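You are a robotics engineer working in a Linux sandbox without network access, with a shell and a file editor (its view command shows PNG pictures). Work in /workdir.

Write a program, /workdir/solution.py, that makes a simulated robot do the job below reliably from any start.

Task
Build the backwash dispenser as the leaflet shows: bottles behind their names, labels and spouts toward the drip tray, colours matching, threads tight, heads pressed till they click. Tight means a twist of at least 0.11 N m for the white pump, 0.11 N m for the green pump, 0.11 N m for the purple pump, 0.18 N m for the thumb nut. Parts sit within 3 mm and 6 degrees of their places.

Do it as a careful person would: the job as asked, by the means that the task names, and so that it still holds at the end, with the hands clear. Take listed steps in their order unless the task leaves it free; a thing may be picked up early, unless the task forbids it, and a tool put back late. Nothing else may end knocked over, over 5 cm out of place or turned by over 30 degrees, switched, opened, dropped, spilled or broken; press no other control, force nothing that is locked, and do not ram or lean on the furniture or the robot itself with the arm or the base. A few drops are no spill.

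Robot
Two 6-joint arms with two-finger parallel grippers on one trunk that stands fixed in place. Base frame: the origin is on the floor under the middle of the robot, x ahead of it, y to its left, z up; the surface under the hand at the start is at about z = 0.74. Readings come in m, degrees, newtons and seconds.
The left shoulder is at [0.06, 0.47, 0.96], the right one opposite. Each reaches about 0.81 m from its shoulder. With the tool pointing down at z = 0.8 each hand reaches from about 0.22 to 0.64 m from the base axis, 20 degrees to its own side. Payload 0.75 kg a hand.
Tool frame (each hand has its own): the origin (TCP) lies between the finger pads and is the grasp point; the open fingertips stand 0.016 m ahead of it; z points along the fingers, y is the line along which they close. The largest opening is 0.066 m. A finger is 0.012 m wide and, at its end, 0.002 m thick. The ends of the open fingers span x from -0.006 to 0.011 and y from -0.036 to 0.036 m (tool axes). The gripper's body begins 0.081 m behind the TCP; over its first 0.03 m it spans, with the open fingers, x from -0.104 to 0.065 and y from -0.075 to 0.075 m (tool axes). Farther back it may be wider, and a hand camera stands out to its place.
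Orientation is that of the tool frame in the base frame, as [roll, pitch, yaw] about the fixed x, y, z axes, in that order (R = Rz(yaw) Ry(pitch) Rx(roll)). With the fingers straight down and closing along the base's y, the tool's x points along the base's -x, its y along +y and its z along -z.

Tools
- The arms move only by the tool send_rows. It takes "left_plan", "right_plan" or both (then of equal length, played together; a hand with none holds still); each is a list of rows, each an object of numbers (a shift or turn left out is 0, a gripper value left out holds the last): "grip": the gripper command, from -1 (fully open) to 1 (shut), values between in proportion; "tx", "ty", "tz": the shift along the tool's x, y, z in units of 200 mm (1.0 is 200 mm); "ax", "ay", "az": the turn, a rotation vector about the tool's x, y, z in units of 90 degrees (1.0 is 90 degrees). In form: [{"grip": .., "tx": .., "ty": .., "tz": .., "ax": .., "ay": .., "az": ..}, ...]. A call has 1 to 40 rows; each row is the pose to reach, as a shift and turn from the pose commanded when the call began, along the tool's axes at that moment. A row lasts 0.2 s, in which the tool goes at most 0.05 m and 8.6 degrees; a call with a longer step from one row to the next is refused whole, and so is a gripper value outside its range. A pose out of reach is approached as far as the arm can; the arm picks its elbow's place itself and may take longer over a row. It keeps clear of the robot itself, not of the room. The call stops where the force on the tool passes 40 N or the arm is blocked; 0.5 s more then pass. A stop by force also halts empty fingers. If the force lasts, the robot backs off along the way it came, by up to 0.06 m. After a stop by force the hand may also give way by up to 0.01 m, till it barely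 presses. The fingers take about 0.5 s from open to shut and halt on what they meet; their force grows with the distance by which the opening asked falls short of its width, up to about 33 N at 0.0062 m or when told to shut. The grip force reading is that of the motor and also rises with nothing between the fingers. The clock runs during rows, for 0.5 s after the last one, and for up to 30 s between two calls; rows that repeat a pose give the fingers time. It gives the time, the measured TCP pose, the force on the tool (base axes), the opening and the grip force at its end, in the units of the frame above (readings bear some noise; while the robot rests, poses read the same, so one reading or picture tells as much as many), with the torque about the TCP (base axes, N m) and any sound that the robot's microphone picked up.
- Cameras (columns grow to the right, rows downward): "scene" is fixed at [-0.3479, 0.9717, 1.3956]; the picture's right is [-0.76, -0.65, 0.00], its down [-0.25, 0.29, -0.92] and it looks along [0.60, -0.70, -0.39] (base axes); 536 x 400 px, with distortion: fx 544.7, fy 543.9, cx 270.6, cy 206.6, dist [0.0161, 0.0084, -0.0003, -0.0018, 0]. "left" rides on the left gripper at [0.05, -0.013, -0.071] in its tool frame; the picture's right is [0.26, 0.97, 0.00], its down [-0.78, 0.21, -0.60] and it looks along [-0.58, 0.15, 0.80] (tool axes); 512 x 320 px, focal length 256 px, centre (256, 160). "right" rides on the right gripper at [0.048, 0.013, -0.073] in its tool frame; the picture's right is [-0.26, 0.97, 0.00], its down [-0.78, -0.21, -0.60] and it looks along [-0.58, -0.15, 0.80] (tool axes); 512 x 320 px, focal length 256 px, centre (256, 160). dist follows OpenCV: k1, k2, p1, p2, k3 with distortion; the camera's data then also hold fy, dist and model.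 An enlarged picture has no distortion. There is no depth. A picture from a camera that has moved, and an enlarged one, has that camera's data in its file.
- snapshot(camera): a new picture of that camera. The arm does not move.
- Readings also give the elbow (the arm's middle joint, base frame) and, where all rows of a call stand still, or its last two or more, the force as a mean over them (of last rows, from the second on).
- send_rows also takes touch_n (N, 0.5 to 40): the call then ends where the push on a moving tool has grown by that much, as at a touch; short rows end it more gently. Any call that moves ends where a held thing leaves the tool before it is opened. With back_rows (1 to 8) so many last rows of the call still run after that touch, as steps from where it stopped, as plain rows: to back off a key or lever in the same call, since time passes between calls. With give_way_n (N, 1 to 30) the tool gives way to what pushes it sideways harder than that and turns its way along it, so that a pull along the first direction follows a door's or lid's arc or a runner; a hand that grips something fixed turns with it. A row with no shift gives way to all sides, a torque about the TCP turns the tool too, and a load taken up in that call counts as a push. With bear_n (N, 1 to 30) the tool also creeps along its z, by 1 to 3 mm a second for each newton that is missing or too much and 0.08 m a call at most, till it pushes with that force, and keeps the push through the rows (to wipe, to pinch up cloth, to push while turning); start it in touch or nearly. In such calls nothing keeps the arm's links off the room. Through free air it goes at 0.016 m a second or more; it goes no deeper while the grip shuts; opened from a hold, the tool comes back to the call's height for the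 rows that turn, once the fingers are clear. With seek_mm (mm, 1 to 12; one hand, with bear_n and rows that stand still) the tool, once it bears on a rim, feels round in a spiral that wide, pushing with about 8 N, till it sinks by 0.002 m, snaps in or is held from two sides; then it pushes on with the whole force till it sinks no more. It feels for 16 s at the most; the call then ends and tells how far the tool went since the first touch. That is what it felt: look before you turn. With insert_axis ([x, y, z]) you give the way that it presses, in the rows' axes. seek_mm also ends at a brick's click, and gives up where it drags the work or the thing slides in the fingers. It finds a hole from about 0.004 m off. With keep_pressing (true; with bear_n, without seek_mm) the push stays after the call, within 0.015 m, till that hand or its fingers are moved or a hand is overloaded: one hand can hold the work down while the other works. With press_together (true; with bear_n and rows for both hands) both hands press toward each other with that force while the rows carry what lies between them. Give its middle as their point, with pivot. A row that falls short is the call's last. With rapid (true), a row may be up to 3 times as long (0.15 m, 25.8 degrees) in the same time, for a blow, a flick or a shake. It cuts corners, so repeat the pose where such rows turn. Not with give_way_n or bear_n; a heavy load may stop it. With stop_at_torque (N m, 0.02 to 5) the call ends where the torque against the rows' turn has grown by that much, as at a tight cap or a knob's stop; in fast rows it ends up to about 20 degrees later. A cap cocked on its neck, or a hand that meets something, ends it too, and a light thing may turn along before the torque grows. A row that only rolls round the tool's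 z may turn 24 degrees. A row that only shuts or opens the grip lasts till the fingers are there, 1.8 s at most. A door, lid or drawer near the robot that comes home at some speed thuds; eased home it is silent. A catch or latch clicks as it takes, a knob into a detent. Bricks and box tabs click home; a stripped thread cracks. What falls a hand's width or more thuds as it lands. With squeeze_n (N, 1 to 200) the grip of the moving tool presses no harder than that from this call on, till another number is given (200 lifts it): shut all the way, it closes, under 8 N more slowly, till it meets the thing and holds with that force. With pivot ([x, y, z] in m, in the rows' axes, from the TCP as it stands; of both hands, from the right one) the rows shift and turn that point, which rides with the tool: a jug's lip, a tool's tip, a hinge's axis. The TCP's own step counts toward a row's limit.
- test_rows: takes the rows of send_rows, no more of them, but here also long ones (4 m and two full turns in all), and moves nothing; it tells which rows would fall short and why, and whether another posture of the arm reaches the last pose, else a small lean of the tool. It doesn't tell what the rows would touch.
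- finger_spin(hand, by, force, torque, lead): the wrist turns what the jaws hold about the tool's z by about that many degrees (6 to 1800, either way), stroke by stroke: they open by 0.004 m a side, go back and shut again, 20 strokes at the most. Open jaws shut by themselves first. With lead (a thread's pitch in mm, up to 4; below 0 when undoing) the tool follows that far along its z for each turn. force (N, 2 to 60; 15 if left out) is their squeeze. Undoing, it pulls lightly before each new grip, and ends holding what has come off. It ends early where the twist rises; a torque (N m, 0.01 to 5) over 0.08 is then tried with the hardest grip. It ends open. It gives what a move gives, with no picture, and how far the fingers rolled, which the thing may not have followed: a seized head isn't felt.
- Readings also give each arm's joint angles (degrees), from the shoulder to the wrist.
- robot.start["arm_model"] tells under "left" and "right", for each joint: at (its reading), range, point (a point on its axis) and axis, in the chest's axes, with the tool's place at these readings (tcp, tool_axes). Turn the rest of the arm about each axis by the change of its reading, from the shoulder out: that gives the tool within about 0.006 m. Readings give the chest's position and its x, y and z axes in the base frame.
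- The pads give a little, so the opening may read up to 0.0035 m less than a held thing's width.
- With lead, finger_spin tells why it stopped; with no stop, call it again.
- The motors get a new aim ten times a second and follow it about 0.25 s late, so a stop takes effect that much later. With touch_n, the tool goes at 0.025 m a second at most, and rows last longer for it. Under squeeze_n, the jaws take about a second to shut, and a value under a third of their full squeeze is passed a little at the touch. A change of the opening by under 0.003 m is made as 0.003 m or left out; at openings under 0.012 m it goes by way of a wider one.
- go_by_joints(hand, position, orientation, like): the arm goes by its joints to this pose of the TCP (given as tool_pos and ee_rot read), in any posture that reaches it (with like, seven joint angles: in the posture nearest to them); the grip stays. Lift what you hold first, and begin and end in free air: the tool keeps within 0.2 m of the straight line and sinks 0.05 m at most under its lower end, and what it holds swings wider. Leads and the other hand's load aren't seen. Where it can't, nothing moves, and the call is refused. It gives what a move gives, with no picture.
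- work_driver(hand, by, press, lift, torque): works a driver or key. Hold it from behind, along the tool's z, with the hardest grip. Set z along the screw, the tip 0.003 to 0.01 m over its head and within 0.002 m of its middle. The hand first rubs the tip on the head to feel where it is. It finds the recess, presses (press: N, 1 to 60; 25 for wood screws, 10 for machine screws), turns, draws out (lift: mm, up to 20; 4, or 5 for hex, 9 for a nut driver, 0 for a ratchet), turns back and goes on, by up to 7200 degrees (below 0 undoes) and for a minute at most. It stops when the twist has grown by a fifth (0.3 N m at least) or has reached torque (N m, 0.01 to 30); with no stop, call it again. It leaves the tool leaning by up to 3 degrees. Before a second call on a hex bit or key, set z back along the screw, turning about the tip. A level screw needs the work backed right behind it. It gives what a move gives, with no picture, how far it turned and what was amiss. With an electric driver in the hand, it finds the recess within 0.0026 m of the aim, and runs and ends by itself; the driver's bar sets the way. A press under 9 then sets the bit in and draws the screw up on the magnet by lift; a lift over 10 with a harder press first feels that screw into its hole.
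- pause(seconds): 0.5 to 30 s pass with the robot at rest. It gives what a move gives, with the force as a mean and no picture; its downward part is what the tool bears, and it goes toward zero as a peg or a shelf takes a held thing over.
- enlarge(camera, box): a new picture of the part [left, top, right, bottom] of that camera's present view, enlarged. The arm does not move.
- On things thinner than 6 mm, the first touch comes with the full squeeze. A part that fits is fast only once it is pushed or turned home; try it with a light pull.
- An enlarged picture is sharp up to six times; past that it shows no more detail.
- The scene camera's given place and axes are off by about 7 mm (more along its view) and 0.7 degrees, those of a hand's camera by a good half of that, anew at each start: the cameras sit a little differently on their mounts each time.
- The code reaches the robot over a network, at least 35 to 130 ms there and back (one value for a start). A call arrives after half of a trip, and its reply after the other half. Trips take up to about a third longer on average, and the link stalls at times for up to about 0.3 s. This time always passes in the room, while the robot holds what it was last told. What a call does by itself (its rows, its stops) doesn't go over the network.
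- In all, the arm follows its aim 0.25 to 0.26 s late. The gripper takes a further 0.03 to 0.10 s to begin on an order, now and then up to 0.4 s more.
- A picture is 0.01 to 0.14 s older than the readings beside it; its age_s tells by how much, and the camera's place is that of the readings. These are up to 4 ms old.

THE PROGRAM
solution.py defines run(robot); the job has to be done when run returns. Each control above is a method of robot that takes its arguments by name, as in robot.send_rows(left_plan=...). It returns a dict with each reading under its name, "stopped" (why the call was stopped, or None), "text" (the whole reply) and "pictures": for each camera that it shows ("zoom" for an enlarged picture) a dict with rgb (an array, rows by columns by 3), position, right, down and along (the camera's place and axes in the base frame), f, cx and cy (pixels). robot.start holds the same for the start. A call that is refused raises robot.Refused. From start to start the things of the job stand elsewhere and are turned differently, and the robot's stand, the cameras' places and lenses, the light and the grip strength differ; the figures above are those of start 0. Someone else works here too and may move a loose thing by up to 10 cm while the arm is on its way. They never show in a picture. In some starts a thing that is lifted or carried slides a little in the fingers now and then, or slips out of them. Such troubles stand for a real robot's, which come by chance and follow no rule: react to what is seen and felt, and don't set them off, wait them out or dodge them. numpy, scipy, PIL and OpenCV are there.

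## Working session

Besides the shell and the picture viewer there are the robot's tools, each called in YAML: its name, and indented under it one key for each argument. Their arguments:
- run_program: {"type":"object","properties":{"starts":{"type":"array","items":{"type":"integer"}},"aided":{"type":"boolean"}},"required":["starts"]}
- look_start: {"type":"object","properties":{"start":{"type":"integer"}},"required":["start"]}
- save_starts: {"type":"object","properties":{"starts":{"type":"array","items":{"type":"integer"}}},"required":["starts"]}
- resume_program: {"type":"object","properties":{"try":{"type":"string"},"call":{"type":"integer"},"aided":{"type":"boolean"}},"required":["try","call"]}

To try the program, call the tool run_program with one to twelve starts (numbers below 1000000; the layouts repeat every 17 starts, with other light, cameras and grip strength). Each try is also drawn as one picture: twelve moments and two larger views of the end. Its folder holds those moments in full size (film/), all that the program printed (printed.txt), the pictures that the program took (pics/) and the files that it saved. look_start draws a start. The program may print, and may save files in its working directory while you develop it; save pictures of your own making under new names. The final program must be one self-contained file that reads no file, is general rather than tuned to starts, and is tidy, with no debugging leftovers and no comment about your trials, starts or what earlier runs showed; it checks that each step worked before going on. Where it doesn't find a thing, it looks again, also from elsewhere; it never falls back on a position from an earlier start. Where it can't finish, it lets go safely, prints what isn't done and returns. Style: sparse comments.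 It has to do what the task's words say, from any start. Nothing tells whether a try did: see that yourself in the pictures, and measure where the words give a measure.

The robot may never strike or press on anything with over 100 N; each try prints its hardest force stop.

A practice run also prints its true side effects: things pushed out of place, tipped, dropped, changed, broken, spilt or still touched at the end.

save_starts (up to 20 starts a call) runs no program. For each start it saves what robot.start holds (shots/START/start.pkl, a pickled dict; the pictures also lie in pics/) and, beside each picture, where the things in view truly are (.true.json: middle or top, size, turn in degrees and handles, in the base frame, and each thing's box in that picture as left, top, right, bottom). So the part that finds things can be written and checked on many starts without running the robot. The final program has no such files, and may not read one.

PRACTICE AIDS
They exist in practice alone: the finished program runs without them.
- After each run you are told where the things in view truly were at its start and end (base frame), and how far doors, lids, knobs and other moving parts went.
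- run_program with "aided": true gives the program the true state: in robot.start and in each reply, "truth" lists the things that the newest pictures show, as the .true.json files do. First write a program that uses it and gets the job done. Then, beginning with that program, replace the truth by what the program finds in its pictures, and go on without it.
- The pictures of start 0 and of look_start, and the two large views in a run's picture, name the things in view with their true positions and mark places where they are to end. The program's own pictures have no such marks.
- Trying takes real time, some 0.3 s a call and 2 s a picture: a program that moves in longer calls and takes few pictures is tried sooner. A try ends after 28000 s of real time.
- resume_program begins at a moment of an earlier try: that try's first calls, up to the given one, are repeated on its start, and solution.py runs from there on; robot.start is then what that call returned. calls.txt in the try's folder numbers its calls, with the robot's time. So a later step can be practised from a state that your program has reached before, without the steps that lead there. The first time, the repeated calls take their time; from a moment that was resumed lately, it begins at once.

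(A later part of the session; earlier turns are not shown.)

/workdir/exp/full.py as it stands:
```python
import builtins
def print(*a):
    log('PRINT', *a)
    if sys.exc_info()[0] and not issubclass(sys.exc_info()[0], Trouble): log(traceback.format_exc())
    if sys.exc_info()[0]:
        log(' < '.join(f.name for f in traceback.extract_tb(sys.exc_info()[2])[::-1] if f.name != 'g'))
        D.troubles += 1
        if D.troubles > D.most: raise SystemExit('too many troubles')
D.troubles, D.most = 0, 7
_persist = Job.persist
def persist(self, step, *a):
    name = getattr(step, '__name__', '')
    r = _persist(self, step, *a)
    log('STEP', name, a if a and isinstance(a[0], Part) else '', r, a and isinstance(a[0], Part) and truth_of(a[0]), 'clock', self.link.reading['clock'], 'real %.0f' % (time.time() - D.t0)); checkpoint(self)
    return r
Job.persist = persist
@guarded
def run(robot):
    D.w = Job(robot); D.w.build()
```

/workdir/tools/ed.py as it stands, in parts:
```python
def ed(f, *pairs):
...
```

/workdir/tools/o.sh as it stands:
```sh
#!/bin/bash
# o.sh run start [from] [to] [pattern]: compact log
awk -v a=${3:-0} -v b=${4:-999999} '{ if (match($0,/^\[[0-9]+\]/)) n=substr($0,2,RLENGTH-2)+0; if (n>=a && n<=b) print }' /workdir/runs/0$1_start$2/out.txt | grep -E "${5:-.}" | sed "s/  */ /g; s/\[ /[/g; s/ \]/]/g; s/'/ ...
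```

```bash
cd /workdir && cat src/j_clear.py
```

```text
# ---------------------------------------------------------------- fetching parts

SLOT = dict(white=PITCH, green=0, purple=-PITCH)
RISE = dict(tray=0.035, grid=0.05, bottle=0.06, bar=0.045, nut=0.04, pump=0.125, head=0.035)
COLLAR_Z, HEAD_Z = 122.2, 29.0


def swerve(start, goals):
    """A cost for turning a part more than it has to be."""
    turns = np.array([norm(rvec(inv(start) @ T)) for T in goals])
    return (turns - turns.min()) / 2.5


def footprint(body, T):
    """The room that a body takes up as it is lifted."""
    return [Node(shift(z=z * MM) @ T, None, body.shape) for z in range(6, 45, 6)]


def rides(part, holder):
    """Whether the part's bulk rests on the holder's foot."""
    x, y, z = apply(inv(holder.T) @ part.T, 10 * MM * EZ) / MM
    return part.kind in SMALL and abs(x) < 39 and abs(y) < 99 and z > (21 if part.kind == 'pump' else 16)


class Fetching(Handling):
    def __init__(self, robot):
        super().__init__(robot)
        self.holder_trail = []

    def place(self, part):
        """Where the part belongs."""
        y = SLOT.get(part.colour, 0)
        if part.kind == 'nut':
            y = POST if part is self.all('nut')[0] else -POST
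        x, z = dict(tray=(TRAY_X, PLATE), grid=(TRAY_X, PLATE + 4), bottle=(ROW, PLATE), bar=(ROW, BAR_Z),
                    nut=(ROW, BAR_Z + 8), pump=(ROW, COLLAR_Z), head=(ROW, COLLAR_Z + HEAD_Z))[part.kind]
        return self.stand.T @ shift(x * MM, y * MM, z * MM)

    def goals(self, part):
        step = dict(bottle=360, head=360, nut=10, pump=10).get(part.kind, 180)
        return [self.place(part) @ turn(EZ, yaw) for yaw in range(0, 360, step)]

    def stops(self, part, avoid, sideways=False, slack=0):
        """Free places on the table for the part, askew by about so many degrees, and what speaks against each."""
        space, lyings = Space([b for b in self.things if b is not part] + list(avoid), self.bounds), [np.eye(4)]
        if sideways or part.kind == 'pump':
            axis, tilt = part.T[:3, 2], dict(pump=86, bottle=90, bar=50).get(part.kind, 102)
            lyings = [align(axis, apply(turn(EZ, way) @ turn(EY, tilt), EZ)) @ frame(part.T) @ shift(z=-10 * MM)
                      for way in ([heading(axis)] if abs(axis[2]) < 0.7 or part.kind == 'bar' else range(0, 360, 45))]
        poses, costs = [], []
        for x, y in itertools.product(np.arange(-0.22, 0, 0.035), np.sinh(np.arange(-7, 8) * 0.25) * 0.16):
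            for yaw in range(0, 360, 30):
                lying = untwist(self.chance.normal(0, margins(0, slack))) @ lyings[self.chance.integers(len(lyings))]
                T = self.bench @ flat(x, y, 0, yaw) @ grounded(part.shape, lying)
                C = apply(T, part.shape.corners)
                base = C[part.shape.corners[:, 2] >= 0]
                if self.inland(base).min() > 0.015 and C[:, 0].min() > 0.21:
                    room = space.room(part.shape, T, 0.05)[0]
                    if room > 12:
                        poses.append(T)
                        costs.append(((50 - room) / 30) ** 2 + max(0.09 - self.inland(base).min(), 0) / 0.04)
        if not poses:
            raise Trouble(f'there is no room to put the {part} down')
        return poses, np.array(costs)

    def plan(self, part, avoid=None):
        """The next move for a part; with bodies to avoid, it is one to a place on the table."""
        planner, goals, rise = Planner(self.arms, part, self.space(part)), self.goals(part), RISE[part.kind]
        toppled = part.kind != 'pump' and tilt_of(part.T) > 25
        move = planner.direct(part.T, goals, rise, extra=swerve(part.T, goals)) if avoid is None and not toppled else None
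        if not move or move.cost > 5:
            stops, costs = self.stops(part, avoid or ())
            limit = move.cost - 2.5 if move else np.inf
            move = planner.relay(part.T, stops, costs + swerve(part.T, stops), goals, rise, limit) or move
            if toppled and not move and part.kind not in ('tray', 'grid'):
                lying, costs = self.stops(part, avoid or (), True)
                falls_flat = part.kind == 'bar'
                move = planner.relay(part.T, lying, costs, (lying if falls_flat else stops)[::5], 0.04)
        return move

    def remoteness(self, T):
        return min(norm((T[:3, 3] - arm.shoulder)[:2]) for arm in self.arms)

    def access(self, part, without=(), extra=()):
        bodies = [b for b in self.things if b is not part and b not in without] + list(extra)
        return Planner(self.arms, part, Space(bodies, self.bounds)).easiest([part.T])

    def in_the_way(self, part, spare):
        """The loose things that keep the hand from the part, and the room that it needs."""
        near = [b for b in self.loose() if b not in (part, spare) and norm(b.middle - part.middle) < 0.28]
        above = [b for b in near if b.kind == 'pump' and part.kind != 'holder'
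                 and max(overlap(b, f) for f in footprint(part, part.T)) > 0]
        least, hand = self.access(part, near)
        if not hand:
            raise Trouble(f'the {part} is out of reach')
        if self.access(part, above)[0] < least + 4:
            near = above
        for b in sorted(near, key=lambda b: -b.shape.radius):
            bearable = max(least + 2, 7) if b.kind == 'holder' else least + 4
            if b not in above and self.access(part, [c for c in near if c is not b])[0] < bearable:
                near = [c for c in near if c is not b]
        hand = self.access(part, near)[1]
        return near, [Node(shift(z=-z) @ hand.T, None, hand.shape) for z in (0, 0.02)]

    def uncover(self, part, avoid=(), depth=0, spare=None):
        blockers, room = self.in_the_way(part, spare) if depth < 3 else ([], [])
        for b in sorted(blockers, key=lambda b: b.kind == 'holder'):
            if b.kind == 'holder':
                self.shift_holder(b, part, [*avoid, *room], depth)
            else:
                self.set_aside(b, [*avoid, *room], depth + 1)

    def is_precarious(self, part, holder):
        """Whether the part could roll off the holder's foot out of reach, and so has to come in by the shortest way."""
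        return bool(rides(part, holder) and self.remoteness(part.T) > 0.68)

    def holder_moves(self, holder, part):
        """What the holder can sweep, sliding along its length or swinging by one end, and the things in the way."""
        radii = np.array([100, 0.6, 0.3] + [0.17] * self.is_precarious(part, holder))
        slides = [[about(r * EX, turn(EZ, side * d / r / DEG)) for d in np.arange(0.02, 0.3, 0.02)]
                  for side in pm(1) for r in np.sign(-holder.T[0, 0]) * radii]
        swings = [[about(y * EY, turn(EZ, side * a)) for a in range(10, 91, 10)] for side in pm(1) for y in pm(0.04)]
        others = [b for b in self.things if b not in (holder, part) and not rides(b, holder)]
        for way, pushes in zip(slides + swings, [False] * len(slides) + [not rides(part, holder)] * 4):
            swept = []
            for T in way:
                swept = swept + [Node(holder.T @ T, None, holder.shape)]
                hit = [b for b in others if max(overlap(b, s) for s in swept) > -8]
                if (any(b.kind not in SMALL or b.parent for b in hit) or self.inland(swept[-1].p) < 0.065
                        or pushes and overlap(part, swept[-1]) > max(overlap(part, holder), -3) + 1):
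                    break
                yield swept, hit

    def shift_holder(self, holder, part, avoid, depth):
        """Moves the holder till the part can be reached."""
        planner, best, home = Planner(self.arms, holder, self.space(*self.loose())), (np.inf,), part.T
        riders, precarious = [b for b in self.loose() if rides(b, holder)], self.is_precarious(part, holder)
        for swept, hit in list(self.holder_moves(holder, part)):
            motion = swept[-1].T @ inv(holder.T)
            part.T = motion @ home if part in riders else home
            if precarious:
                cost = max(self.remoteness(part.T) - 0.6, 0) / 0.004 + len(swept)
            else:
                cost = self.access(part, self.loose(), swept[-2:])[0]
            cost += 1.5 * len(hit) + 0.1 * len(swept)
            part.T = home
            if cost < best[0]:
                move = planner.along([holder.T] + [s.T for s in swept])
                cost += 0.3 * (move.cost if move else 12 + planner.easiest([swept[-1].T], 0)[0])
            best = min(best, (cost, swept, hit, motion), key=lambda b: b[0])
        if best[0] == np.inf:
            raise Trouble(f'the holder cannot be got away from the {part}')
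        _, swept, hit, motion = best
        for b in hit:
            if self.access(b, [c for c in self.loose() if c is not holder])[0] < 20:
                self.set_aside(b, [*avoid, *swept], depth + 1)
        self.uncover(holder, [*avoid, *swept], depth + 1, part)
        touched = [b for b in self.loose() if b is not holder and max(overlap(b, s) for s in swept) > -10]
        self.holder_trail.append(holder.T)
        self.rough.update(touched)
        self.drag(holder, swept[-1].T)
        for b in riders:
            b.T = motion @ b.T
        for b in touched:
            self.inspect(b)

    def drag(self, holder, goal):
        for _ in range(6):
            goal = min((goal, goal @ turn(EZ, 180)), key=lambda T: abs(yaw_of(inv(T) @ holder.T)))
            if norm(holder.p - goal[:3, 3]) < 0.018 and abs(yaw_of(inv(goal) @ holder.T)) < 8:
                return
            planner = Planner(self.arms, holder, self.space(holder))
            moves = [(planner.along([glide(holder.T, goal, share * k / 6) for k in range(7)]), share)
                     for share in (1, 0.75, 0.5, 0.3)]
            move = min(moves, key=lambda m: m[0].cost - 25 * m[1] if m[0] else np.inf)[0]
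            if not move:
                break
            if self.take(holder, move):
                *via, target = [self.carrying(move.arm, glide(holder.T, move.goal, k / 6)) for k in range(1, 7)]
                self.haul(move.arm, target, via)
                self.withdraw(move.arm, self.release(move.arm))
                holder.T = flat(*holder.p[:2], TABLE, yaw_of(holder.T))
            self.inspect(holder)
        raise Trouble('the holder does not go where it should')

    def draw_in(self, bottle):
        """Drags a bottle that has fallen out of reach nearer."""
        planner, best = Planner(self.arms, bottle, self.space(bottle)), (np.inf, None)
        raised, lower = shift(z=TABLE + 0.08 - bottle.p[2]) @ bottle.T, shift(z=-0.025)
        for bearing, length in itertools.product(range(-60, 61, 15), (0.05, 0.08)):
            step = apply(turn(EZ, bearing), -length * EX)
            way = [shift(*share * step) @ raised for share in (0, 0.5, 1)]
            if min(planner.space.room(bottle.shape, T)[0] for T in way) > 5 and (move := planner.along([bottle.T] + way)):
                cost = move.cost + min(planner.easiest([lower @ move.goal])[0], 40) + 100 * step[0]
                best = min(best, (cost, move), key=lambda b: b[0])
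        move = best[1]
        if move and self.take(bottle, move):
            *via, end = [T @ move.grasp for T in (raised, move.goal, lower @ move.goal)]
            move.arm.slide(end, 0.12, via, free=False)
            self.withdraw(move.arm, self.release(move.arm))
            self.lose(bottle)
            self.regain()
            self.inspect(bottle)

    def fetch(self, part, avoid=None, depth=0):
        """Lifts the part for its next move, which it returns."""
        for _ in range(5):
            self.regain()
            if part in self.rough or part.fallen:
                self.inspect(part)
            if part.kind == 'bottle' and tilt_of(part.T) > 45 and self.access(part, self.loose())[0] > 20:
                self.draw_in(part)
            if part.kind == 'bottle' and tilt_of(part.T) < 25 and not self.seek_label(part):
                part.T, part.faces, avoid = part.T @ turn(EZ, 90 * min(part.faces)), {0, 1, 2, 3}, avoid or ()
            self.uncover(part, avoid or (), depth)
            move = self.plan(part, avoid)
            if move and self.take(part, move):
                self.lift(move.arm, max(self.depth_in_seat(part), 0.05))
                return move
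            self.rough.add(part)
        raise Trouble(f'the {part} cannot be picked up')

    def depth_in_seat(self, part):
        """How far the part has to rise to be clear of its seat."""
        d = part.p - self.place(part)[:3, 3]
        return max(RISE[part.kind] - d[2], 0) if norm(d[:2]) < 0.03 else 0

    def carry(self, arm, goal, grasp, rise, choice):
        """Takes the held part to some height over the goal, or over another of a choice if it has slid in the fingers."""
        for attempt in range(3):
            if goal is None or (np.abs(twist(grasp @ arm.load)) > margins(6, 6)).any():
                goals, costs = choice()
                planner, ease = Planner(self.arms, arm.held, self.space(arm.held)), shift(z=5 * MM)
                cost, hand = planner.easiest(ease @ goals, rise - 5 * MM, costs + swerve(arm.held.T, goals))
                if cost > 40:
                    return None
                goal, grasp = inv(ease) @ hand.T @ arm.load, inv(arm.load)
            elif attempt:
                break
            self.go(arm, arm.joints(self.carrying(arm, shift(z=rise) @ goal)), 0.7)
            self.measure(arm)
        return goal

    def lay_down(self, arm, goal=None, grasp=None, avoid=()):
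        part = arm.held
        lying = tilt_of(part.T if goal is None else goal) > 40 and part.kind not in ('tray', 'grid')
        for sideways, slack in (lying, 0), (lying, 0), (not lying and part.kind in SMALL, 0), (lying, 8), (lying, 20):
            goal = self.carry(arm, goal, grasp, 0.04, lambda: self.stops(part, avoid, sideways, slack))
            if goal is not None:
                self.put_down(arm, goal)
                if slack:
                    part.fallen = True
                    self.lose(part)
                    self.regain()
                return
        raise Trouble(f'the {part} cannot be put down')

    def set_aside(self, part, avoid, depth=0):
        move = self.fetch(part, avoid, depth)
        self.lay_down(move.arm, move.goal, move.grasp, avoid)

    def bring(self, part):
        """Gets the part over its seat; gives the arm that holds it and its goal."""
        for _ in range(6):
            move = self.fetch(part)
            if not move.then:
                move.goal = self.carry(move.arm, move.goal, move.grasp, RISE[part.kind], lambda: (self.goals(part), 0))
                if move.goal is not None:
                    return move.arm, move.goal
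            self.lay_down(move.arm, move.goal, move.grasp)
        raise Trouble(f'no grasp takes the {part} to its place')
```

```bash
cd /workdir && cp tmp/sol062.py solution.py && cat tmp/m79.py && python3 tmp/m79.py; cat exp/rider.py; cat tools/ed.py
```

```text
__name__='x'
exec(open('/workdir/tools/fuzz.py').read())
ims=[]
for n in range(17):
    L=layout(n); h,=[b for b in L if b.kind=='holder']
    far=lambda p:min(norm((p-(0.06,s*.47,0))[:2]) for s in(1,-1))
    builtins.print(n,'holder %.2f'%far(h.p),[(short(b),'R' if rides(b,h) else '',round(far(b.p),2),(apply(inv(h.T)@b.T,.01*EZ)/MM).round().tolist(),round(tilt_of(b.T))) for b in L if b.kind in SMALL and (overlap(b,h)>-10 or far(b.p)>.68)])
    im=top(L,k=.4); cv2.putText(im,str(n),(4,18),0,.6,(0,0,0),2); ims.append(im)
ims.append(0*im)
cv2.imwrite('/workdir/tmp/a.png',np.vstack([np.hstack(ims[i:i+6]) for i in(0,6,12)])[...,::-1])
0 holder 0.63 []
1 holder 0.70 [('pumP', 'R', np.float64(0.72), [27.0, 1.0, 26.0], 76)]
2 holder 0.58 [('pumP', '', np.float64(0.65), [69.0, 24.0, 13.0], 88)]
3 holder 0.53 []
4 holder 0.51 []
5 holder 0.59 [('pumG', '', np.float64(0.72), [75.0, 348.0, 14.0], 87)]
6 holder 0.47 [('pumG', 'R', np.float64(0.51), [36.0, 3.0, 27.0], 76), ('pumW', '', np.float64(0.69), [210.0, 78.0, 20.0], 82)]
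7 holder 0.56 []
8 holder 0.63 [('pumP', '', np.float64(0.73), [43.0, 123.0, 16.0], 81)]
9 holder 0.58 [('pumP', 'R', np.float64(0.64), [32.0, 67.0, 27.0], 74)]
10 holder 0.61 [('pumP', '', np.float64(0.66), [50.0, -28.0, 15.0], 82)]
11 holder 0.61 [('pumW', '', np.float64(0.71), [98.0, -28.0, 15.0], 79)]
12 holder 0.70 [('pumP', '', np.float64(0.74), [-70.0, 75.0, 15.0], 87)]
13 holder 0.58 [('nut', '', np.float64(0.72), [118.0, 95.0, 10.0], 0)]
14 holder 0.63 [('nut', '', np.float64(0.69), [70.0, -34.0, 10.0], 0)]
15 holder 0.52 [('pumG', '', np.float64(0.6), [73.0, -15.0, 17.0], 85)]
16 holder 0.57 []
# practice only: fetches the pumps that ride on the holder
D.most = 3
def peek(w, what):
    r = w.link.call('snapshot', camera='scene'); T = {t['name']: t for t in r.get('truth') or []}
    h = T.get('pump holder')
    log('PEEK', what, h and (h['centre'], h['yaw'], h['tilt']), [(n[0], t['centre'], t['yaw'], t['tilt']) for n, t in T.items() if n.endswith(' pump') and h and norm(np.subtract(t['centre'], h['centre'])[:2]) < .22])
_haul2 = Handling.haul
def haul(w, arm, *a, **k):
    peek(w, 'gripped'); _haul2(w, arm, *a, **k); peek(w, 'hauled')
Handling.haul = haul
def get(w, part):
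    peek(w, 'start'); w.set_aside(part, ()); peek(w, 'end'); log('PRINT got', part)
def agenda(w):
    yield 'finding', w.explore
    for p in w.all('pump'):
        if p.colour == 'purple': yield 'rider', lambda p=p: get(w, p)
Job.agenda = agenda
def ed(f, *pairs):
    import glob
    f, = glob.glob('/workdir/src/%s_*.py' % f) if len(f) == 1 else ['/workdir/' + f]
    s = open(f).read()
    for a, b in zip(pairs[::2], pairs[1::2]):
        if isinstance(a, tuple):
            i = s.index(a[0]); j = s.index(a[1], i + 1) if a[1] else len(s); assert s.count(a[0]) == 1, a
            s = s[:i] + b + s[j:]
        else:
            assert s.count(a) == 1, (s.count(a), a)
            s = s.replace(a, b)
    open(f, 'w').write(s)
```

```bash
cd /workdir && cat src/c_models.py
```

```text
# ---------------------------------------------------------------- the parts and the hand (mm)
# The stand's x points away from the robot, its y to the left. Labels and spouts face -x.

PLATE, ROW, PITCH, POST, TRAY_X = 12.0, 36.0, 70.0, 128.0, -24.0
BAR_Z, STUD_TOP = 108.0, 128.0


def built(build, *args):
    s = Shape()
    build(s, *args)
    return s.done()


def stand_shape(s):
    s.block(pm(75.85), pm(145.7), (3.7, PLATE), 1.1, pol=1)
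    pockets = [(TRAY_X, 0, 23.8, 106.8, 18.3)]
    for y in (-PITCH, 0, PITCH):
        s.rect((-72.3, -55.65), pm(31.4, y), 12.6, pol=-1)
        pockets.append((ROW, y, 27.65, 27.65, 21.2))
    for x, y, width, length, z in pockets:
        s.rect(pm(width, x), pm(length, y), z - 2.6, weight=0.25)
        s.rect(*s.walls(pm(width, x), pm(length, y), (PLATE, z), 2, 2.6), z, weight=0.25)
    for y in (-POST, POST):
        s.drum(PLATE, BAR_Z, 6.3, at=(ROW, y))
        s.ring(BAR_Z, 6.3, (ROW, y), 1)
        s.drum(BAR_Z, STUD_TOP - 1.5, 2.95, at=(ROW, y))
        s.ring(STUD_TOP, 2.6, (ROW, y), 1, 1.5)


def bottle_shape(s, label):
    s.paint(AMBER, (-14, 0, 14), (-14, 0, 14), 90)
    s.hull([(a * x, b * y, z) for a in (-1, 1) for b in (-1, 1) for w, z in ((26, 0), (26, 92), (22, 96))
            for x, y in ((w, w - 4), (w - 4, w))])
    s.uprights(pm(26.05), pm(26.05), (3, 92), 8.8)
    s.rect(pm(26), pm(26), 0, -1, 3.2, trim=6)
    s.rect(pm(26), pm(26), 94.2, 1, 3.2, trim=6)
    s.drum(96, 124, 12.3)
    s.ring(124, 12.3, up=1)
    s.ring(124, 8.8, pol=1)
    for k, z in ((-1, 17.5), (1, 77.8)) if label else ():
        s.edge((-26, k * 18.3, 17.5), (-26, k * 18.3, 77.8), (0, k, 0), pol=-1)
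        s.edge((-26, -18, z), (-26, 18, z), (0, 0, k), pol=-1)


def bar_shape(s):
    s.paint(WHITE, pm(11), (-138, -115, -95, -35, 35, 95, 115, 138), 7)
    s.block(pm(21), pm(144), (0, 8))
    for y, r in ((-PITCH, 13.3), (0, 13.3), (PITCH, 13.3), (-POST, 3.4), (POST, 3.4)):
        s.ring(8, r, (0, y))


def tray_shape(s):
    s.paint(DARK, pm(12), (-98, -75, -40, 0, 40, 75, 98), 9)
    s.box(pm(23), pm(105), (0, 2.5))
    s.walls(pm(21), pm(103), (0, 16.5), 2)
    s.rect(pm(23.2), pm(105.1), 18.3, 1, 2.7, trim=3)
    s.rect(pm(23.2), pm(105.1), 0, -1, 2.7, weight=0.4, trim=3)
    for k in (-1, 1):
        s.edge((k * 21, -100, 16.5), (k * 21, 100, 16.5), (-k, 0, 1))
        s.edge((-18, k * 103, 16.5), (18, k * 103, 16.5), (0, -k, 1))


def grid_shape(s):
    s.paint(DARK, 0, (-39, -31, 31, 39), 23)
    s.paint(WHITE | DARK, pm(10), (-95, -65, 0, 65, 95), 12)
    s.box(pm(19), pm(101), (0, 14))
    s.rect(pm(19.1), pm(101), 14, 1)
    s.rect(pm(19.1), pm(101), 0, -1, 0.2, weight=0.5)
    for y in (-35, 35):
        s.block(pm(7.5), pm(12, y), (14, 30.3), 3.7, pol=1, weight=2, foot=0.3)
    for x in (-14, -7, 0, 7, 14):
        s.rect(pm(2, x), pm(96.5), 14, pol=1, weight=0.15)


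def nut_shape(s):
    s.paint(BRASS, pm(6), pm(6), 11)
    s.drum(4.6, 16.5, 13.7)
    s.drum(0, 4.6, 8, outline=0)
    s.ring(17, 13.7, up=1, radius=1.5)
    s.ring(4.6, 13.7, up=-1, weight=0.7)
    s.ring(17, 3.1, weight=2)
    s.ring(0, 3.1, weight=2)
    s.ring(0, 8, up=-1)


def head_shape(s):
    s.paint(OWN, pm(5), pm(5), 12)
    s.paint(OWN, (-20, -26, -32, -37), 0, 15)
    s.drum(14, 19, 12.8)
    s.drum(0, 14, 10.9)
    s.ring(19, 12.8, up=1, radius=1.4)
    s.ring(14, 12.8, up=-1, weight=0.4)
    s.ring(0, 10.9, up=-1)
    s.rod((-12.5, 0, 15.1), (-39, 0, 15.1), 3.05)
    s.rod((-39, 0, 15.1), (-44.5, 0, 11.5), 3.05)


def pump_shape(s):
    s.paint(OWN, pm(7), pm(7), 11)
    s.paint(WHITE, 0, 0, (-15, -25, -55, -80))
    s.drum(0, 19, 16.7)
    s.ring(19.4, 16.7, up=1, radius=1.1)
    s.ring(0, 16.7, up=-1)
    s.drum(19.4, 29.3, 6.8)
    s.ring(29.3, 6.8, up=1)
    s.drum(29.3, 39.7, 4.1)
    s.ring(40.1, 4.1, up=1, radius=0.7)
    s.drum(-24, 0, 7.55)
    s.drum(-36, -24, 2.7, 7.55)
    s.drum(-98, -36, 2.7)
    s.ring(-99, 2.7, up=-1, radius=1.5)


def holder_shape(s):
    s.paint(WOOD, pm(11), pm(31), 109)
    s.paint(WOOD, 0, pm(91), (35, 80))
    s.block(pm(35), pm(95), (0, 9.3), weight=0.6)
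    s.block(pm(21.8), pm(94.3), (105.2, 113))
    for y in (pm(3.7, -90.6), pm(3.7, 90.6)):
        s.box(pm(21.8), y, (9.3, 105.2))
        s.uprights(pm(21.8), y, (9.3, 105.2))
    for y in (-62, 0, 62):
        s.ring(113, 8.3, (0, y))


def rest_shape(s):
    s.box(pm(8), pm(105), (0, 12))
    for y in (-99, 99):
        s.box(pm(30), pm(6, y), (0, 14))


def leaflet_shape(s):
    s.paint(WHITE, 8, (-190, -15, 20, 190), 14)
    s.hull([(x, y, z) for y in pm(210) for x, z in ((0, 0), (193, 0), (153, 265))])
    up = apply(turn(EY, -60), EX)
    for across, along, pol in ((pm(210), (0, 306), -1), ((-168, -35), (12, 79), 1)):
        for k, y, v in zip((-1, 1), across, along):
            s.edge(y * EY + along[0] * up, y * EY + along[1] * up, k * EY, pol=pol)
            s.edge(across[0] * EY + v * up, across[1] * EY + v * up, k * up, pol=pol)


@functools.lru_cache
def finger_shape(gap, grow=0.0):
    s = Shape()
    for k in (1, -1):
        def slab(x, y, z):
            return [(u + a, k * (gap / 2 + v + b), z) for u, a in zip(x, pm(grow)) for v, b in zip(y, pm(grow))]
        tip, root = slab((-0.7, 9.1), (0, 2.1), 15.6 + grow), slab((-20.9, 20.3), (5.6, 26.4), -40)
        s.hull(tip + root)
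        s.hull(root + slab((-28, 28), (5.6, 28), -50) + slab((-22, 22), (5.6, 26), -73))
        s.edge(tip[0], tip[2], (0, -k, 1), pol=1, weight=2)
        s.edge(tip[0], root[0], (-1, -k, 0), pol=1)
        s.edge(tip[3], root[3], (1, k, 0), pol=1)
    return s.done()


@functools.lru_cache
def hand_shape(gap, side):
    """The hand, with its body a little too large; without a gap, the body alone."""
    s = Shape()
    s.hulls = [] if gap is None else list(finger_shape(gap).hulls)
    s.box(pm(23), pm(77), (-103, -73))
    s.hull([(x, y, z) for y in pm(24) for x, z in ((-30, -150), (-30, -103), (-97, -84), (-107, -100), (-107, -140))])
    s.hull([(x, y, z) for y in pm(14, -14 * side) for x, z in ((20, -78), (51, -67), (67, -79), (57, -94), (20, -94))])
    s.box(pm(35), pm(36), (-235, -100))
    return s.done()


SHAPES = dict(stand=built(stand_shape), tray=built(tray_shape), grid=built(grid_shape), bar=built(bar_shape),
              bottle=built(bottle_shape, False), labelled=built(bottle_shape, True), nut=built(nut_shape),
              pump=built(pump_shape), head=built(head_shape), holder=built(holder_shape),
              names=built(Shape.box, (-72, -56), pm(102), (12, 12.6)), rest=built(rest_shape), leaflet=built(leaflet_shape))


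class Part(Node):
    def __init__(self, kind, T, colour=None):
        super().__init__(T, None, SHAPES[kind])
        self.kind, self.colour = kind, colour
        self.faces = {0, 1, 2, 3}       # where a bottle's label may be
        self.fallen = False             # whether it may lie any way up, and on other things

    def forget_label(self):
        if self.kind == 'bottle':
            self.shape, self.colour, self.faces = SHAPES['bottle'], None, {0, 1, 2, 3}

    def __repr__(self):
        return f'{self.colour} {self.kind}' if self.colour else self.kind
```

```bash
cd /workdir && cat > tmp/ed76.py <<'E'
from ed import ed
ed('j', "abs(x) < 39 and abs(y) < 99 and z > (21 if part.kind == 'pump' else 16)", "abs(x) < 41 and abs(y) < 99 and z > 16")
E
PYTHONPATH=tools python3 tmp/ed76.py; W=200 tools/o.sh 68 120 0 99999 "holder|purple pump" | head -30; cat tools/build.sh; cat tools/fz.sh
```

```text
[55] discover (right, 43, [bottle, bottle, grid, bar, nut, purple pump, green pump, green head, white pump])
[63] discover (right, 57, [bottle, bar, nut, purple pump, green pump, green head, white pump])
[125] recheck (True, purple pump, False, [739.5 -198.3 758.] yaw 92.9 tilt 74.1)
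[145] track (True, holder, 0.89 82, [-2.65 2.73 -0.11] mm [-0.03 0.01 -0.17] deg, [-1.14 -0.02 -3.52] mm [0.02 -0.14 -0.04] deg)
[147] track (True, holder, 0.96 52, [-0.08 0.18 -0.01] mm [-0.03 -0.01 0.3] deg, [-0.13 -0. -0.27] mm [-0.03 0.04 0.07] deg)
[149] take (True, holder, gap 7.8 of 7.4, [0.8 -0.02 0.06] mm [-0.04 0.01 0.36] deg)
[161] recheck (False, holder, False, [667.5 -444.5 739.9] yaw 160.2 tilt 0.0)
[163] recheck (True, holder, False, [668.4 -446. 739.9] yaw 160.4 tilt 0.1)
[166] recheck (False, purple pump, False, [770.6 -261.2 754.2] yaw 93.1 tilt 87.7)
[169] recheck (True, purple pump, False, [769.3 -261.8 753.3] yaw 94.3 tilt 88.1)
[169] plan ==== purple pump right cost 23.1 relay grasp [-15.3 19.5 9.7] yaw 30.0 tilt 90.0 lean 60/60 q [23. 69. 50. -77. 23. 96.] [8. 39. 120. 117. 50. -152.]
[171] track (True, purple pump, 0.92 40, [0.85 -0.84 1.17] mm [-0.56 -0.17 -0.] deg, [-0. -0. -0.13] mm [0. 0. -0.] deg)
[173] track (True, purple pump, 0.95 48, [0.24 -1.15 -0.15] mm [0.43 0.16 -0.] deg, [0. 0. -0.09] mm [0. 0. 0.] deg)
[175] take (True, purple pump, gap 19.1 of 19.4, [-1. -0.02 0.63] mm [-0.18 0.06 -0.09] deg)
[185] PRINT got purple pump
[188] recheck (True, holder, False, [668.1 -445.3 739.8] yaw 160.4 tilt 0.2)
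[190] track (True, holder, 0.93 66, [1.91 0.61 -0.15] mm [0.1 -0.01 -0.16] deg, [-1.67 -0. -4.74] mm [-0.05 -0.19 0.1] deg)
[192] track (True, holder, 0.89 59, [0.1 -0.08 -0.] mm [0.03 0.02 0.13] deg, [-0.05 -0. 0.11] mm [-0.04 0.03 0.08] deg)
[194] take (True, holder, gap 7.8 of 7.4, [-0.32 -0.02 -0.56] mm [-0.05 -0.07 0.12] deg)
[208] recheck (True, holder, False, [699.7 -179.4 739.9] yaw -175.1 tilt 0.0)
[208] STEP return_holder True () clock 338.1 real 309
#!/bin/bash
# build.sh            -> final solution.py
# build.sh x.py ...   -> sources + dev harness + experiment files
cd /workdir
if [ $# = 0 ]; then cat src/[a-z]_*.py | grep -v 'self.note = ' > solution.py; else cat src/[a-z]_*.py exp/dev.py "$@" > solution.py; fi
python -c "import ast;ast.parse(open('solution.py').read())" && wc -l solution.py
# fz.sh slips from to -> tmp/fz.txt
cd /workdir; export OMP_NUM_THREADS=1 OPENBLAS_NUM_THREADS=1; rm -rf /tmp/fzsrc; cp -r src /tmp/fzsrc; export SRC=/tmp/fzsrc
seq $2 $3 | xargs -P2 -n1 python tools/fuzz.py $1 > tmp/fz.txt 2>&1
```

```bash
cd /workdir && cat src/k_fit.py src/l_job.py
```

```text
# ---------------------------------------------------------------- fitting parts

# How far over its seat a part meets the rim and is past it (mm), and how nearly square it has to be (degrees).
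ENTRY = dict(tray=(6.3, 4.6, (0.6, 1.2, 0.4)), grid=(14, 8, (0.7, 1.5, 0.3)), bottle=(9.5, 4.5, (1, 1, 1)),
             bar=(28, 8, (0.5, 1.2, 0.2)), nut=(12, 10, (1, 1, 5)), pump=(14, 10.5, (1, 1, 5)), head=(11, 9, (1, 1, 1)))
BENEATH = dict(grid='tray', pump='bottle', head='pump')
# For threaded parts: height, width and depth of the grasp (mm), the squeeze to tighten with and the twist asked for.
THREADED = dict(nut=(12, 27, 9, 200, 0.18), pump=(12, 33.4, 8, 25, 0.11))
DRAG = 0.09     # N m that the joints' friction adds to a twist


class Fitting(Fetching):
    def off(self, part, goal=None):
        """How far the part is from a pose, else from its place, in that pose's axes, in mm and degrees."""
        offsets = [twist(inv(T) @ part.T) / margins(1, 1) for T in (self.goals(part) if goal is None else [goal])]
        return min(offsets, key=lambda d: abs(d[5]))

    def seated(self, part, height=2.0, turned=5.1):
        return (np.abs(self.off(part)) < (2.9, 2.9, height, 4, 4, turned)).all()

    def seat(self, part, goal):
        """The part's goal as a node that rides on what the part is to sit on."""
        base = self.all(BENEATH[part.kind], part.colour)[0] if part.kind in BENEATH else self.stand
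        play = (0, 0) if base is self.stand else (base.p - self.place(base)[:3, 3])[:2]
        return Node(inv(base.T) @ shift(*play) @ goal, base)

    def over(self, arm, seat, height):
        return self.carrying(arm, shift(z=height * MM) @ seat.T)

    def oversee(self, arm, part, seat, least=0.6):
        """Measures a part at its seat with the other camera in a new place; tells whether it showed."""
        for _ in range(2):
            self.watch(arm, np.vstack([apply(T, part.shape.corners * (1.2, 1.1, 1)) for T in (part.T, shift(z=0.02) @ seat.T)]))
            if self.sight(arm, part, seat) > least:
                return True
        return False

    def dip(self, arm, pump, seat):
        """Lowers a pump's tube through the bottle's neck."""
        tip = -0.1 * EZ
        for _ in range(5):
            for _ in range(3):
                arm.settle(self.over(arm, seat, 122), margins((1.5, 1.5, 4), 2), apply(arm.load, tip), 2)
                self.sight(arm, pump, seat)
                if norm(apply(inv(seat.T) @ pump.T, tip)[:2]) < 3 * MM:
                    break
            arm.slide(self.over(arm, seat, 96), 0.1, free=False)
            self.sight(arm, pump, seat)
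            if self.off(pump, seat.T)[2] < 106 and norm(apply(inv(seat.T) @ pump.T, tip)[:2]) < 9 * MM:
                arm.slide(self.over(arm, seat, 55), 0.15)
                return self.sight(arm, pump, seat)
            arm.slide(shift(z=0.025) @ arm.hand.T, 0.15)
        raise Trouble(f'the tube of the {pump} does not go in')

    def enter(self, arm, part, seat):
        """Lowers the held part past the rim of its seat."""
        entry, inside, degrees = ENTRY[part.kind]
        scale, ends = margins((0.7, 0.7, 2), degrees), np.outer(pm(part.shape.hi[1]), EY)
        for attempt in range(6):
            arm.slide(self.over(arm, seat, entry + 9), 0.12)
            self.sight(arm, part, seat)
            H, point = self.over(arm, seat, 0), arm.load[:3, 3]
            for radius in (1.6, 2.2 + 0.3 * attempt):
                if not arm.sink(H, scale, point) and self.off(part, seat.T)[2] > (inside if part.kind in SMALL else 2):
                    arm.wiggle(H, point, 3, radius, 0.4)
            shown = self.sight(arm, part, seat) > 0.55
            heights = apply(inv(seat.T) @ part.T, ends * (part.kind not in SMALL))[:, 2] / MM
            if shown and heights.max() < inside and norm(self.off(part, seat.T)[:2]) < 4.5:
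                return
            if part.kind in ('tray', 'grid') and np.ptp(heights) > 3:
                seat.rel = seat.rel @ shift(*1.2 * MM * unit(ends[heights.argmin()]))
            arm.slide(self.over(arm, seat, entry + 16), 0.12)
            if attempt % 2:
                self.oversee(arm, part, seat)
        raise Trouble(f'the {part} does not go in')

    def lodged(self, part):
        return self.seated(part, ENTRY[part.kind][1], 45) if part.kind in SMALL else self.seated(part)

    def examine(self, part):
        """Looks afresh whether a part that is near its seat lies in it."""
        part.attach(None)
        arm, _ = self.view(part)
        goal = min(self.goals(part), key=lambda T: abs(self.off(part, T)[5]))
        part.fallen = not (self.find_stand(arm) and self.oversee(arm, part, self.seat(part, goal), 0.7) and self.lodged(part))
        part.attach(None if part.fallen else self.stand)
        return not part.fallen

    def install(self, part):
        if part.fallen and self.depth_in_seat(part) and part in self.things and self.examine(part):
            return
        arm, goal = self.bring(part)
        seat = self.seat(part, goal)
        if not self.oversee(arm, part, seat):
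            raise Trouble(f'the {part} does not show in the fingers')
        if part.kind == 'pump':
            self.dip(arm, part, seat)
        self.link.heard = ''
        self.enter(arm, part, seat)
        if part.kind in THREADED:
            H = arm.hand.T
            self.swing(arm, shift(z=-2 * MM) @ H, part.p, 0, self.arc(arm, H, part, self.space(part, arm=arm), 4)[0], free=False)
        if part.kind == 'head':
            self.press(arm, self.carrying(arm, seat.T), arm.load[:3, 3], (16, 24))
        arm.relax()
        self.withdraw(arm, self.release(arm, self.stand))
        part.fallen = False
        if not (self.sight(arm, part, seat) > 0.7 and self.lodged(part)) and not self.examine(part):
            raise Trouble(f'the {part} does not sit right')
        if part.kind == 'bottle':
            self.check_label(part)

    def check_label(self, bottle):
        """Looks whether a fitted bottle shows the tray its label; if not, the loose bottles are to be read anew."""
        for arm in self.arms + [None] * 2:
            wide = arm.picture() if arm else self.view_face(bottle, 0)
            read = self.faces_shown(wide, bottle) if wide else {}
            if read.get(0) == bottle.colour:
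                bottle.shape = SHAPES['labelled']
                return
            if 0 in read and not arm:
                bottle.attach(None)
                for part in self.loose():
                    part.forget_label()
                raise Trouble('a bottle does not show the right label')

    def clicked(self):
        return 'snap' in self.link.heard or 'click' in self.link.heard

    def press(self, arm, H, point, forces):
        for force in forces:
            if not self.clicked():
                arm.wiggle(H, point, force, rows=5)

    def push_home(self, head):
        """Presses a head that has not clicked yet with the shut fingers."""
        if not self.clicked():
            arm, G, arc = self.wrench(self.all('pump', head.colour)[0])
            H = shift(*head.p) @ pinch((0, 0, 23), turn(EZ, -arc / 2) @ frame(G), 16)
            self.reach_for(arm, head, H, 0)
            arm.settle(H, margins(1.5, 3), tries=2)
            self.press(arm, H, (PAD * MM, 0, 16 * MM), (22, 30, 38))
            arm.slide(shift(z=0.03) @ H)
            arm.grip(WIDEST)
            self.find_hand(arm, {head: spread((0.5, 0.5, 5), 1)}, 9)
        if not self.clicked():
            raise Trouble(f'the {head} does not click')

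    def aim(self, head):
        """Turns a head that is home till its spout points to the tray."""
        for _ in range(3):
            if abs(self.off(head)[5]) < 2.5:
                return
            move = Planner(self.arms, head, self.space(head)).direct(head.T, self.goals(head), 0)
            if not move:
                break
            arm, seat = move.arm, self.seat(head, move.goal)
            self.reach_for(arm, head, head.T @ move.grasp, move.gap)
            arm.settle(head.T @ move.grasp, margins(1.2, 1.5), tries=4)
            arm.grip(0, 15)
            self.oversee(arm, head, seat)
            for _ in range(3):
                if abs(self.off(head)[5]) > 1:
                    self.swing(arm, arm.hand.T, head.p, 0, -self.off(head)[5], 0.25, free=False)
                    self.sight(arm, head, seat)
            arm.grip(move.gap, rows=2)
            self.withdraw(arm, head)
            self.sight(arm, head, seat)
        if abs(self.off(head)[5]) > 5:
            raise Trouble(f'the spout of the {head} points aside')

    def arc(self, arm, H, part, space, limit):
        """How far the hand can go round the part from H, clockwise and the other way."""
        turns = np.arange(-75, 76, 5)
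        poses = [about(part.p, turn(EZ, a)) @ H for a in turns]
        Q = arm.joints(poses)
        ends = []
        for step in (-1, 1):
            k = len(turns) // 2
            while (0 <= k + step < len(turns) and strain(Q[k + step]) < limit and np.abs(Q[k + step] - Q[k]).max() < 15
                   and space.hand_room(arm, poses[k + step], int(THREADED[part.kind][1] + LET_GO)) > 2.5):
                k += step
            ends.append(turns[k])
        return ends

    def swing(self, arm, H, axis, start, end, speed=1.0, **options):
        turns = np.linspace(start, end, int(abs(end - start) / 4) + 2)[1:]
        return arm.follow(arm.joints([about(axis, turn(EZ, a)) @ H for a in turns]), speed, **options)

    def wrench(self, part):
        """The arm, the grasp and the length of the best stroke for turning the part."""
        z, _, depth = THREADED[part.kind][:3]
        space, best = self.space(part, *self.all('head', part.colour)), (0, None, None, 0)
        for arm, lean, aside in itertools.product(self.arms, range(0, 76, 5), (-30, 0, 30)):
            G = pinch((0, 0, z), pointing(heading(part.p - arm.shoulder) + aside, lean), depth)
            H = shift(*self.place(part)[:3, 3]) @ G
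            for limit in (1.5, 3, 5) if strain(arm.joints(H)) < 4 else ():
                lo, hi = self.arc(arm, H, part, space, limit)
                merit = (hi - lo) ** 0.5 / (1 + (lean / 80) ** 2 + limit / 12)
                best = max(best, (merit, arm, turn(EZ, hi) @ G, hi - lo), key=lambda b: b[0])
        if best[3] < 15:
            raise Trouble(f'there is no room to turn the {part}')
        return best[1:]

    def screw(self, part):
        """Runs the part down its thread with a light grip, then tightens it with a firm one."""
        arm, G, arc = self.wrench(part)
        _, width, _, squeeze, torque = THREADED[part.kind]
        gap, turned, twists = int(width + LET_GO), 0, [0, 0]

        def stroke(squeeze, length, speed, **options):
            self.find_hand(arm, {part: spread((0.2, 0.2, 1), 0.01)})
            H = shift(*part.p) @ G
            if not arm.settle(H, margins(1.5, 2), tries=2):
                arm.sink(H, margins(1.5, 2), (0, 0, 0), patience=2)
            arm.grip(0, squeeze)
            if abs(arm.gap - width) > 4:
                raise Trouble(f'the fingers miss the {part}')
            stopped = self.swing(arm, shift(z=-MM) @ H, part.p, 0, -min(length, arc), speed, free=False, **options)
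            went, felt = yaw_of(arm.hand.T @ inv(H)), arm.torque[2] - DRAG
            arm.grip(gap)
            self.swing(arm, H, part.p, went, 0)
            return 'torque' in (stopped or ''), felt
        self.reach_for(arm, part, shift(*part.p) @ G, gap)
        while sorted(twists)[-2] < torque and len(twists) < 14 and turned < 4000:
            turned += arc
            if stroke(10, arc, 1, stop_at_torque=0.08)[0]:
                # A stop would jolt the part backward, so firm strokes run on till the fingers slide.
                # The twist felt at their end depends on where the knurl then is.
                for length in (25, 25, 11, 18, 32):
                    if sorted(twists)[-2] < torque:
                        twists.append(stroke(squeeze, length, 0.25)[1])
        self.withdraw(arm, part)
        if max(twists) < torque / 2:
            raise Trouble(f'the {part} does not get tight')
        if max(twists) < torque:
            print(f'Not done: the fingers slide on the {part} at {max(twists):.2f} N m.')
        if not self.seated(part, 1.5):
            self.oversee(arm, part, self.seat(part, self.place(part)))
        if not self.seated(part):
            raise Trouble(f'the {part} is tight but not down')


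# ---------------------------------------------------------------- the job

MOST_TOW = 0.04, 12       # how far the stand may be drawn and turned


def dispenser_shape(s):
    s.box(pm(26, ROW), pm(144), (0, 170))


class Job(Fitting):
    def __init__(self, robot):
        super().__init__(robot)
        self.fitted = []

    def post_grasp(self, arm, step):
        post = apply(self.stand.T, (ROW * MM, arm.side * POST * MM, 0.05))
        here, there, best = self.space(), self.space(*self.assembly()), (np.inf, None)
        for aside, lean in itertools.product(range(-40, 41, 10), range(45, 81, 5)):
            H = shift(*post) @ pinch((0, 0, 0), pointing(heading(post - arm.shoulder) + aside, lean), 6)
            cost = here.way_out(arm, H, 28)[0] + there.way_out(arm, shift(*step) @ H, 28)[0] + abs(aside) / 100
            best = min(best, (cost, H), key=lambda b: b[0])
        return best[1]

    def best_stand(self, effort):
        """The pose near its first one in which the stand makes for the least effort."""
        home, best = self.stand.T, (effort(), None)
        for share, turned in itertools.product((0.5, 1), (0, -0.5, 0.5, -1, 1)):
            self.stand.T = shift(-share * MOST_TOW[0]) @ self.bench @ turn(EZ, share * turned * MOST_TOW[1])
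            hit = [b for b in self.things if b not in self.assembly() and overlap(b, self.stand) > -6]
            cost = 2 + share + abs(turned) + len(hit)
            if cost < best[0] and self.stand.p[0] < home[0, 3] and all(b.kind in SMALL for b in hit):
                best = min(best, (cost + effort(), self.stand.T), key=lambda b: b[0])
        self.stand.T = home
        return best[1]

    def tow(self, effort):
        """Draws the stand a few centimetres nearer, post by post, if that spares much effort."""
        goal = Node(self.best_stand(effort), None, self.stand.shape)
        if goal.rel is None:
            return
        for part in self.loose():
            if overlap(part, goal) > -6:
                self.set_aside(part, [goal])
        self.draw_stand(goal)

    def draw_stand(self, goal):
        for arm in self.arms * 2:
            post, pivot = [np.array([ROW, side * POST, 0]) * MM for side in (arm.side, -arm.side)]
            step = apply(goal.T, post) - apply(self.stand.T, post)
            H = self.post_grasp(arm, step) if step[0] < -0.012 else None
            if H is not None:
                self.reach_for(arm, None, H, 28)
                arm.settle(H, margins(1.5, 2), tries=3)
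                arm.grip(0)
                if arm.gap > 8:
                    start, post, pivot = arm.hand.p, *apply(self.stand.T, [post, pivot])
                    self.haul(arm, shift(*step[:2]) @ arm.hand.T)
                    went = (arm.hand.p - start) * (1, 1, 0)
                    self.stand.T = shift(*went) @ about(post, align(post - pivot, post + went - pivot)) @ self.stand.T
                arm.grip(28, rows=2)
                self.withdraw(arm, None)
                self.watch(arm, apply(self.stand.T, self.stand.shape.corners))

    def clear_stand(self):
        """Moves what lies on the stand or would be shut in behind the dispenser."""
        dispenser = Node(np.eye(4), self.stand, built(dispenser_shape))
        self.regain()
        for part in self.loose():
            def effort(*extra):
                return self.access(part, self.loose(), extra)[0]
            if part.kind in SMALL and effort() > 12:
                self.tow(effort)
            if part.kind in SMALL and (overlap(part, self.stand) > -3 or effort(dispenser) > effort() + 2):
                self.set_aside(part, [dispenser])

    def stretch(self):
        """How awkward the bar and the pumps will be to fit."""
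        move = self.plan(*self.all('bar'))
        far = max(self.remoteness(self.place(pump)) for pump in self.all('pump'))
        return (move.cost if move else 50) + max(far - 0.69, 0) / 0.007

    def return_holder(self):
        while self.holder_trail:
            holder, = self.all('holder')
            self.inspect(holder)
            self.drag(holder, self.holder_trail[-1])
            self.holder_trail.pop()

    def free_hand(self, arm):
        """After a trouble: puts back what the hand still holds, and backs off."""
        part = arm.held
        if part and part.kind != 'holder' and arm.empty:
            self.release(arm).fallen = True
            for bottle in self.all('bottle') if part.kind not in SMALL else ():
                bottle.fallen |= bottle in self.fitted and norm((bottle.p - part.middle)[:2]) < part.shape.radius + 0.06
            if self.depth_in_seat(part):
                part.T = shift(z=(self.place(part) - part.T)[2, 3] + 6 * MM * (part.kind in SMALL)) @ part.T
            else:
                self.lose(part)
        elif part and part.kind != 'holder':
            self.attempt(self.lift, arm, self.depth_in_seat(part) + 0.005)
            return self.lay_down(arm, *arm.origin)
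        elif part:
            self.rough.add(self.release(arm))
        elif arm.gap < WIDEST - 3:
            arm.grip(arm.gap + LET_GO, rows=2)
        if arm.gap < WIDEST - 3 or self.space().hand_room(arm, arm.hand.T, WIDEST) < 10:
            self.withdraw(arm, part)

    def make_room(self, part, done):
        room = footprint(done, done.T) + footprint(done, self.place(done))
        if part in self.things and max(overlap(part, b) for b in room) > -8:
            self.set_aside(part, room)

    def refit(self, part):
        """Puts back what a mishap with this part has moved out of its seat."""
        for done in self.fitted:
            if done.fallen and done.parent and not self.examine(done):
                self.make_room(part, done)
                self.recheck(done)
        for done in self.fitted:
            if not done.parent:
                self.regain()
                self.make_room(part, done)
                self.install(done)

    def fit(self, part):
        self.refit(part)
        try:
            self.install(part)
        except Trouble:
            if part.kind == 'grid' and not any(arm.held and arm.empty for arm in self.arms):
                self.all('tray')[0].fallen = True       # it may have caught on the grid
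            raise
        self.fitted.append(part)

    def attempt(self, step, *arguments):
        try:
            step(*arguments)
            return True
        except Exception as trouble:
            print(f'Trouble: {trouble}.')
            return False

    def persist(self, step, *arguments):
        """Does a step, and does it again after a trouble; tells whether it got done."""
        for _ in range(7):
            if self.attempt(step, *arguments):
                return True
            if not all(any(self.attempt(self.free_hand, arm) for _ in range(3)) for arm in self.arms):
                break
        return False

    def agenda(self):
        """The steps in the leaflet's order."""
        yield 'finding the parts', self.explore
        yield 'clearing the stand', self.clear_stand
        for kind in RISE:
            parts = sorted(self.all(kind), key=lambda b: b.colour != 'green' if kind in SMALL else norm(b.p - self.stand.p))
            for part in parts:
                yield f'fitting the {part}', self.fit, part
                if kind == 'pump':
                    yield f'tightening the {part}', self.screw, part
                if kind == 'head':
                    yield f'pressing the {part} home', self.push_home, part
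                    yield f'aiming the {part}', self.aim, part
            if kind == 'bottle':
                yield 'drawing the stand within reach', self.tow, self.stretch
            for part in parts if kind == 'nut' else ():
                yield 'tightening a nut', self.screw, part
        for head in self.all('head'):
            yield f'checking the {head}', self.review, head

    def review(self, head):
        """Looks once more at a head, which the work on its neighbours may have moved."""
        if not self.examine(head):
            raise Trouble(f'the {head} is off its place')
        self.aim(head)

    def rest(self):
        for arm in self.arms:
            self.go(arm, arm.parking)

    def build(self):
        for name, *step in self.agenda():
            if not self.persist(*step):
                print(f'Not done: {name}, and the steps after it.')
                break
        if not self.persist(self.return_holder):
            print('Not done: putting the holder back.')
        self.persist(self.rest)


def run(robot):
    cv2.setNumThreads(1)
    Job(robot).build()
```

```bash
cd /workdir && tools/build.sh exp/spies.py exp/full.py exp/rider.py
```

```text
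3117 solution.py
```

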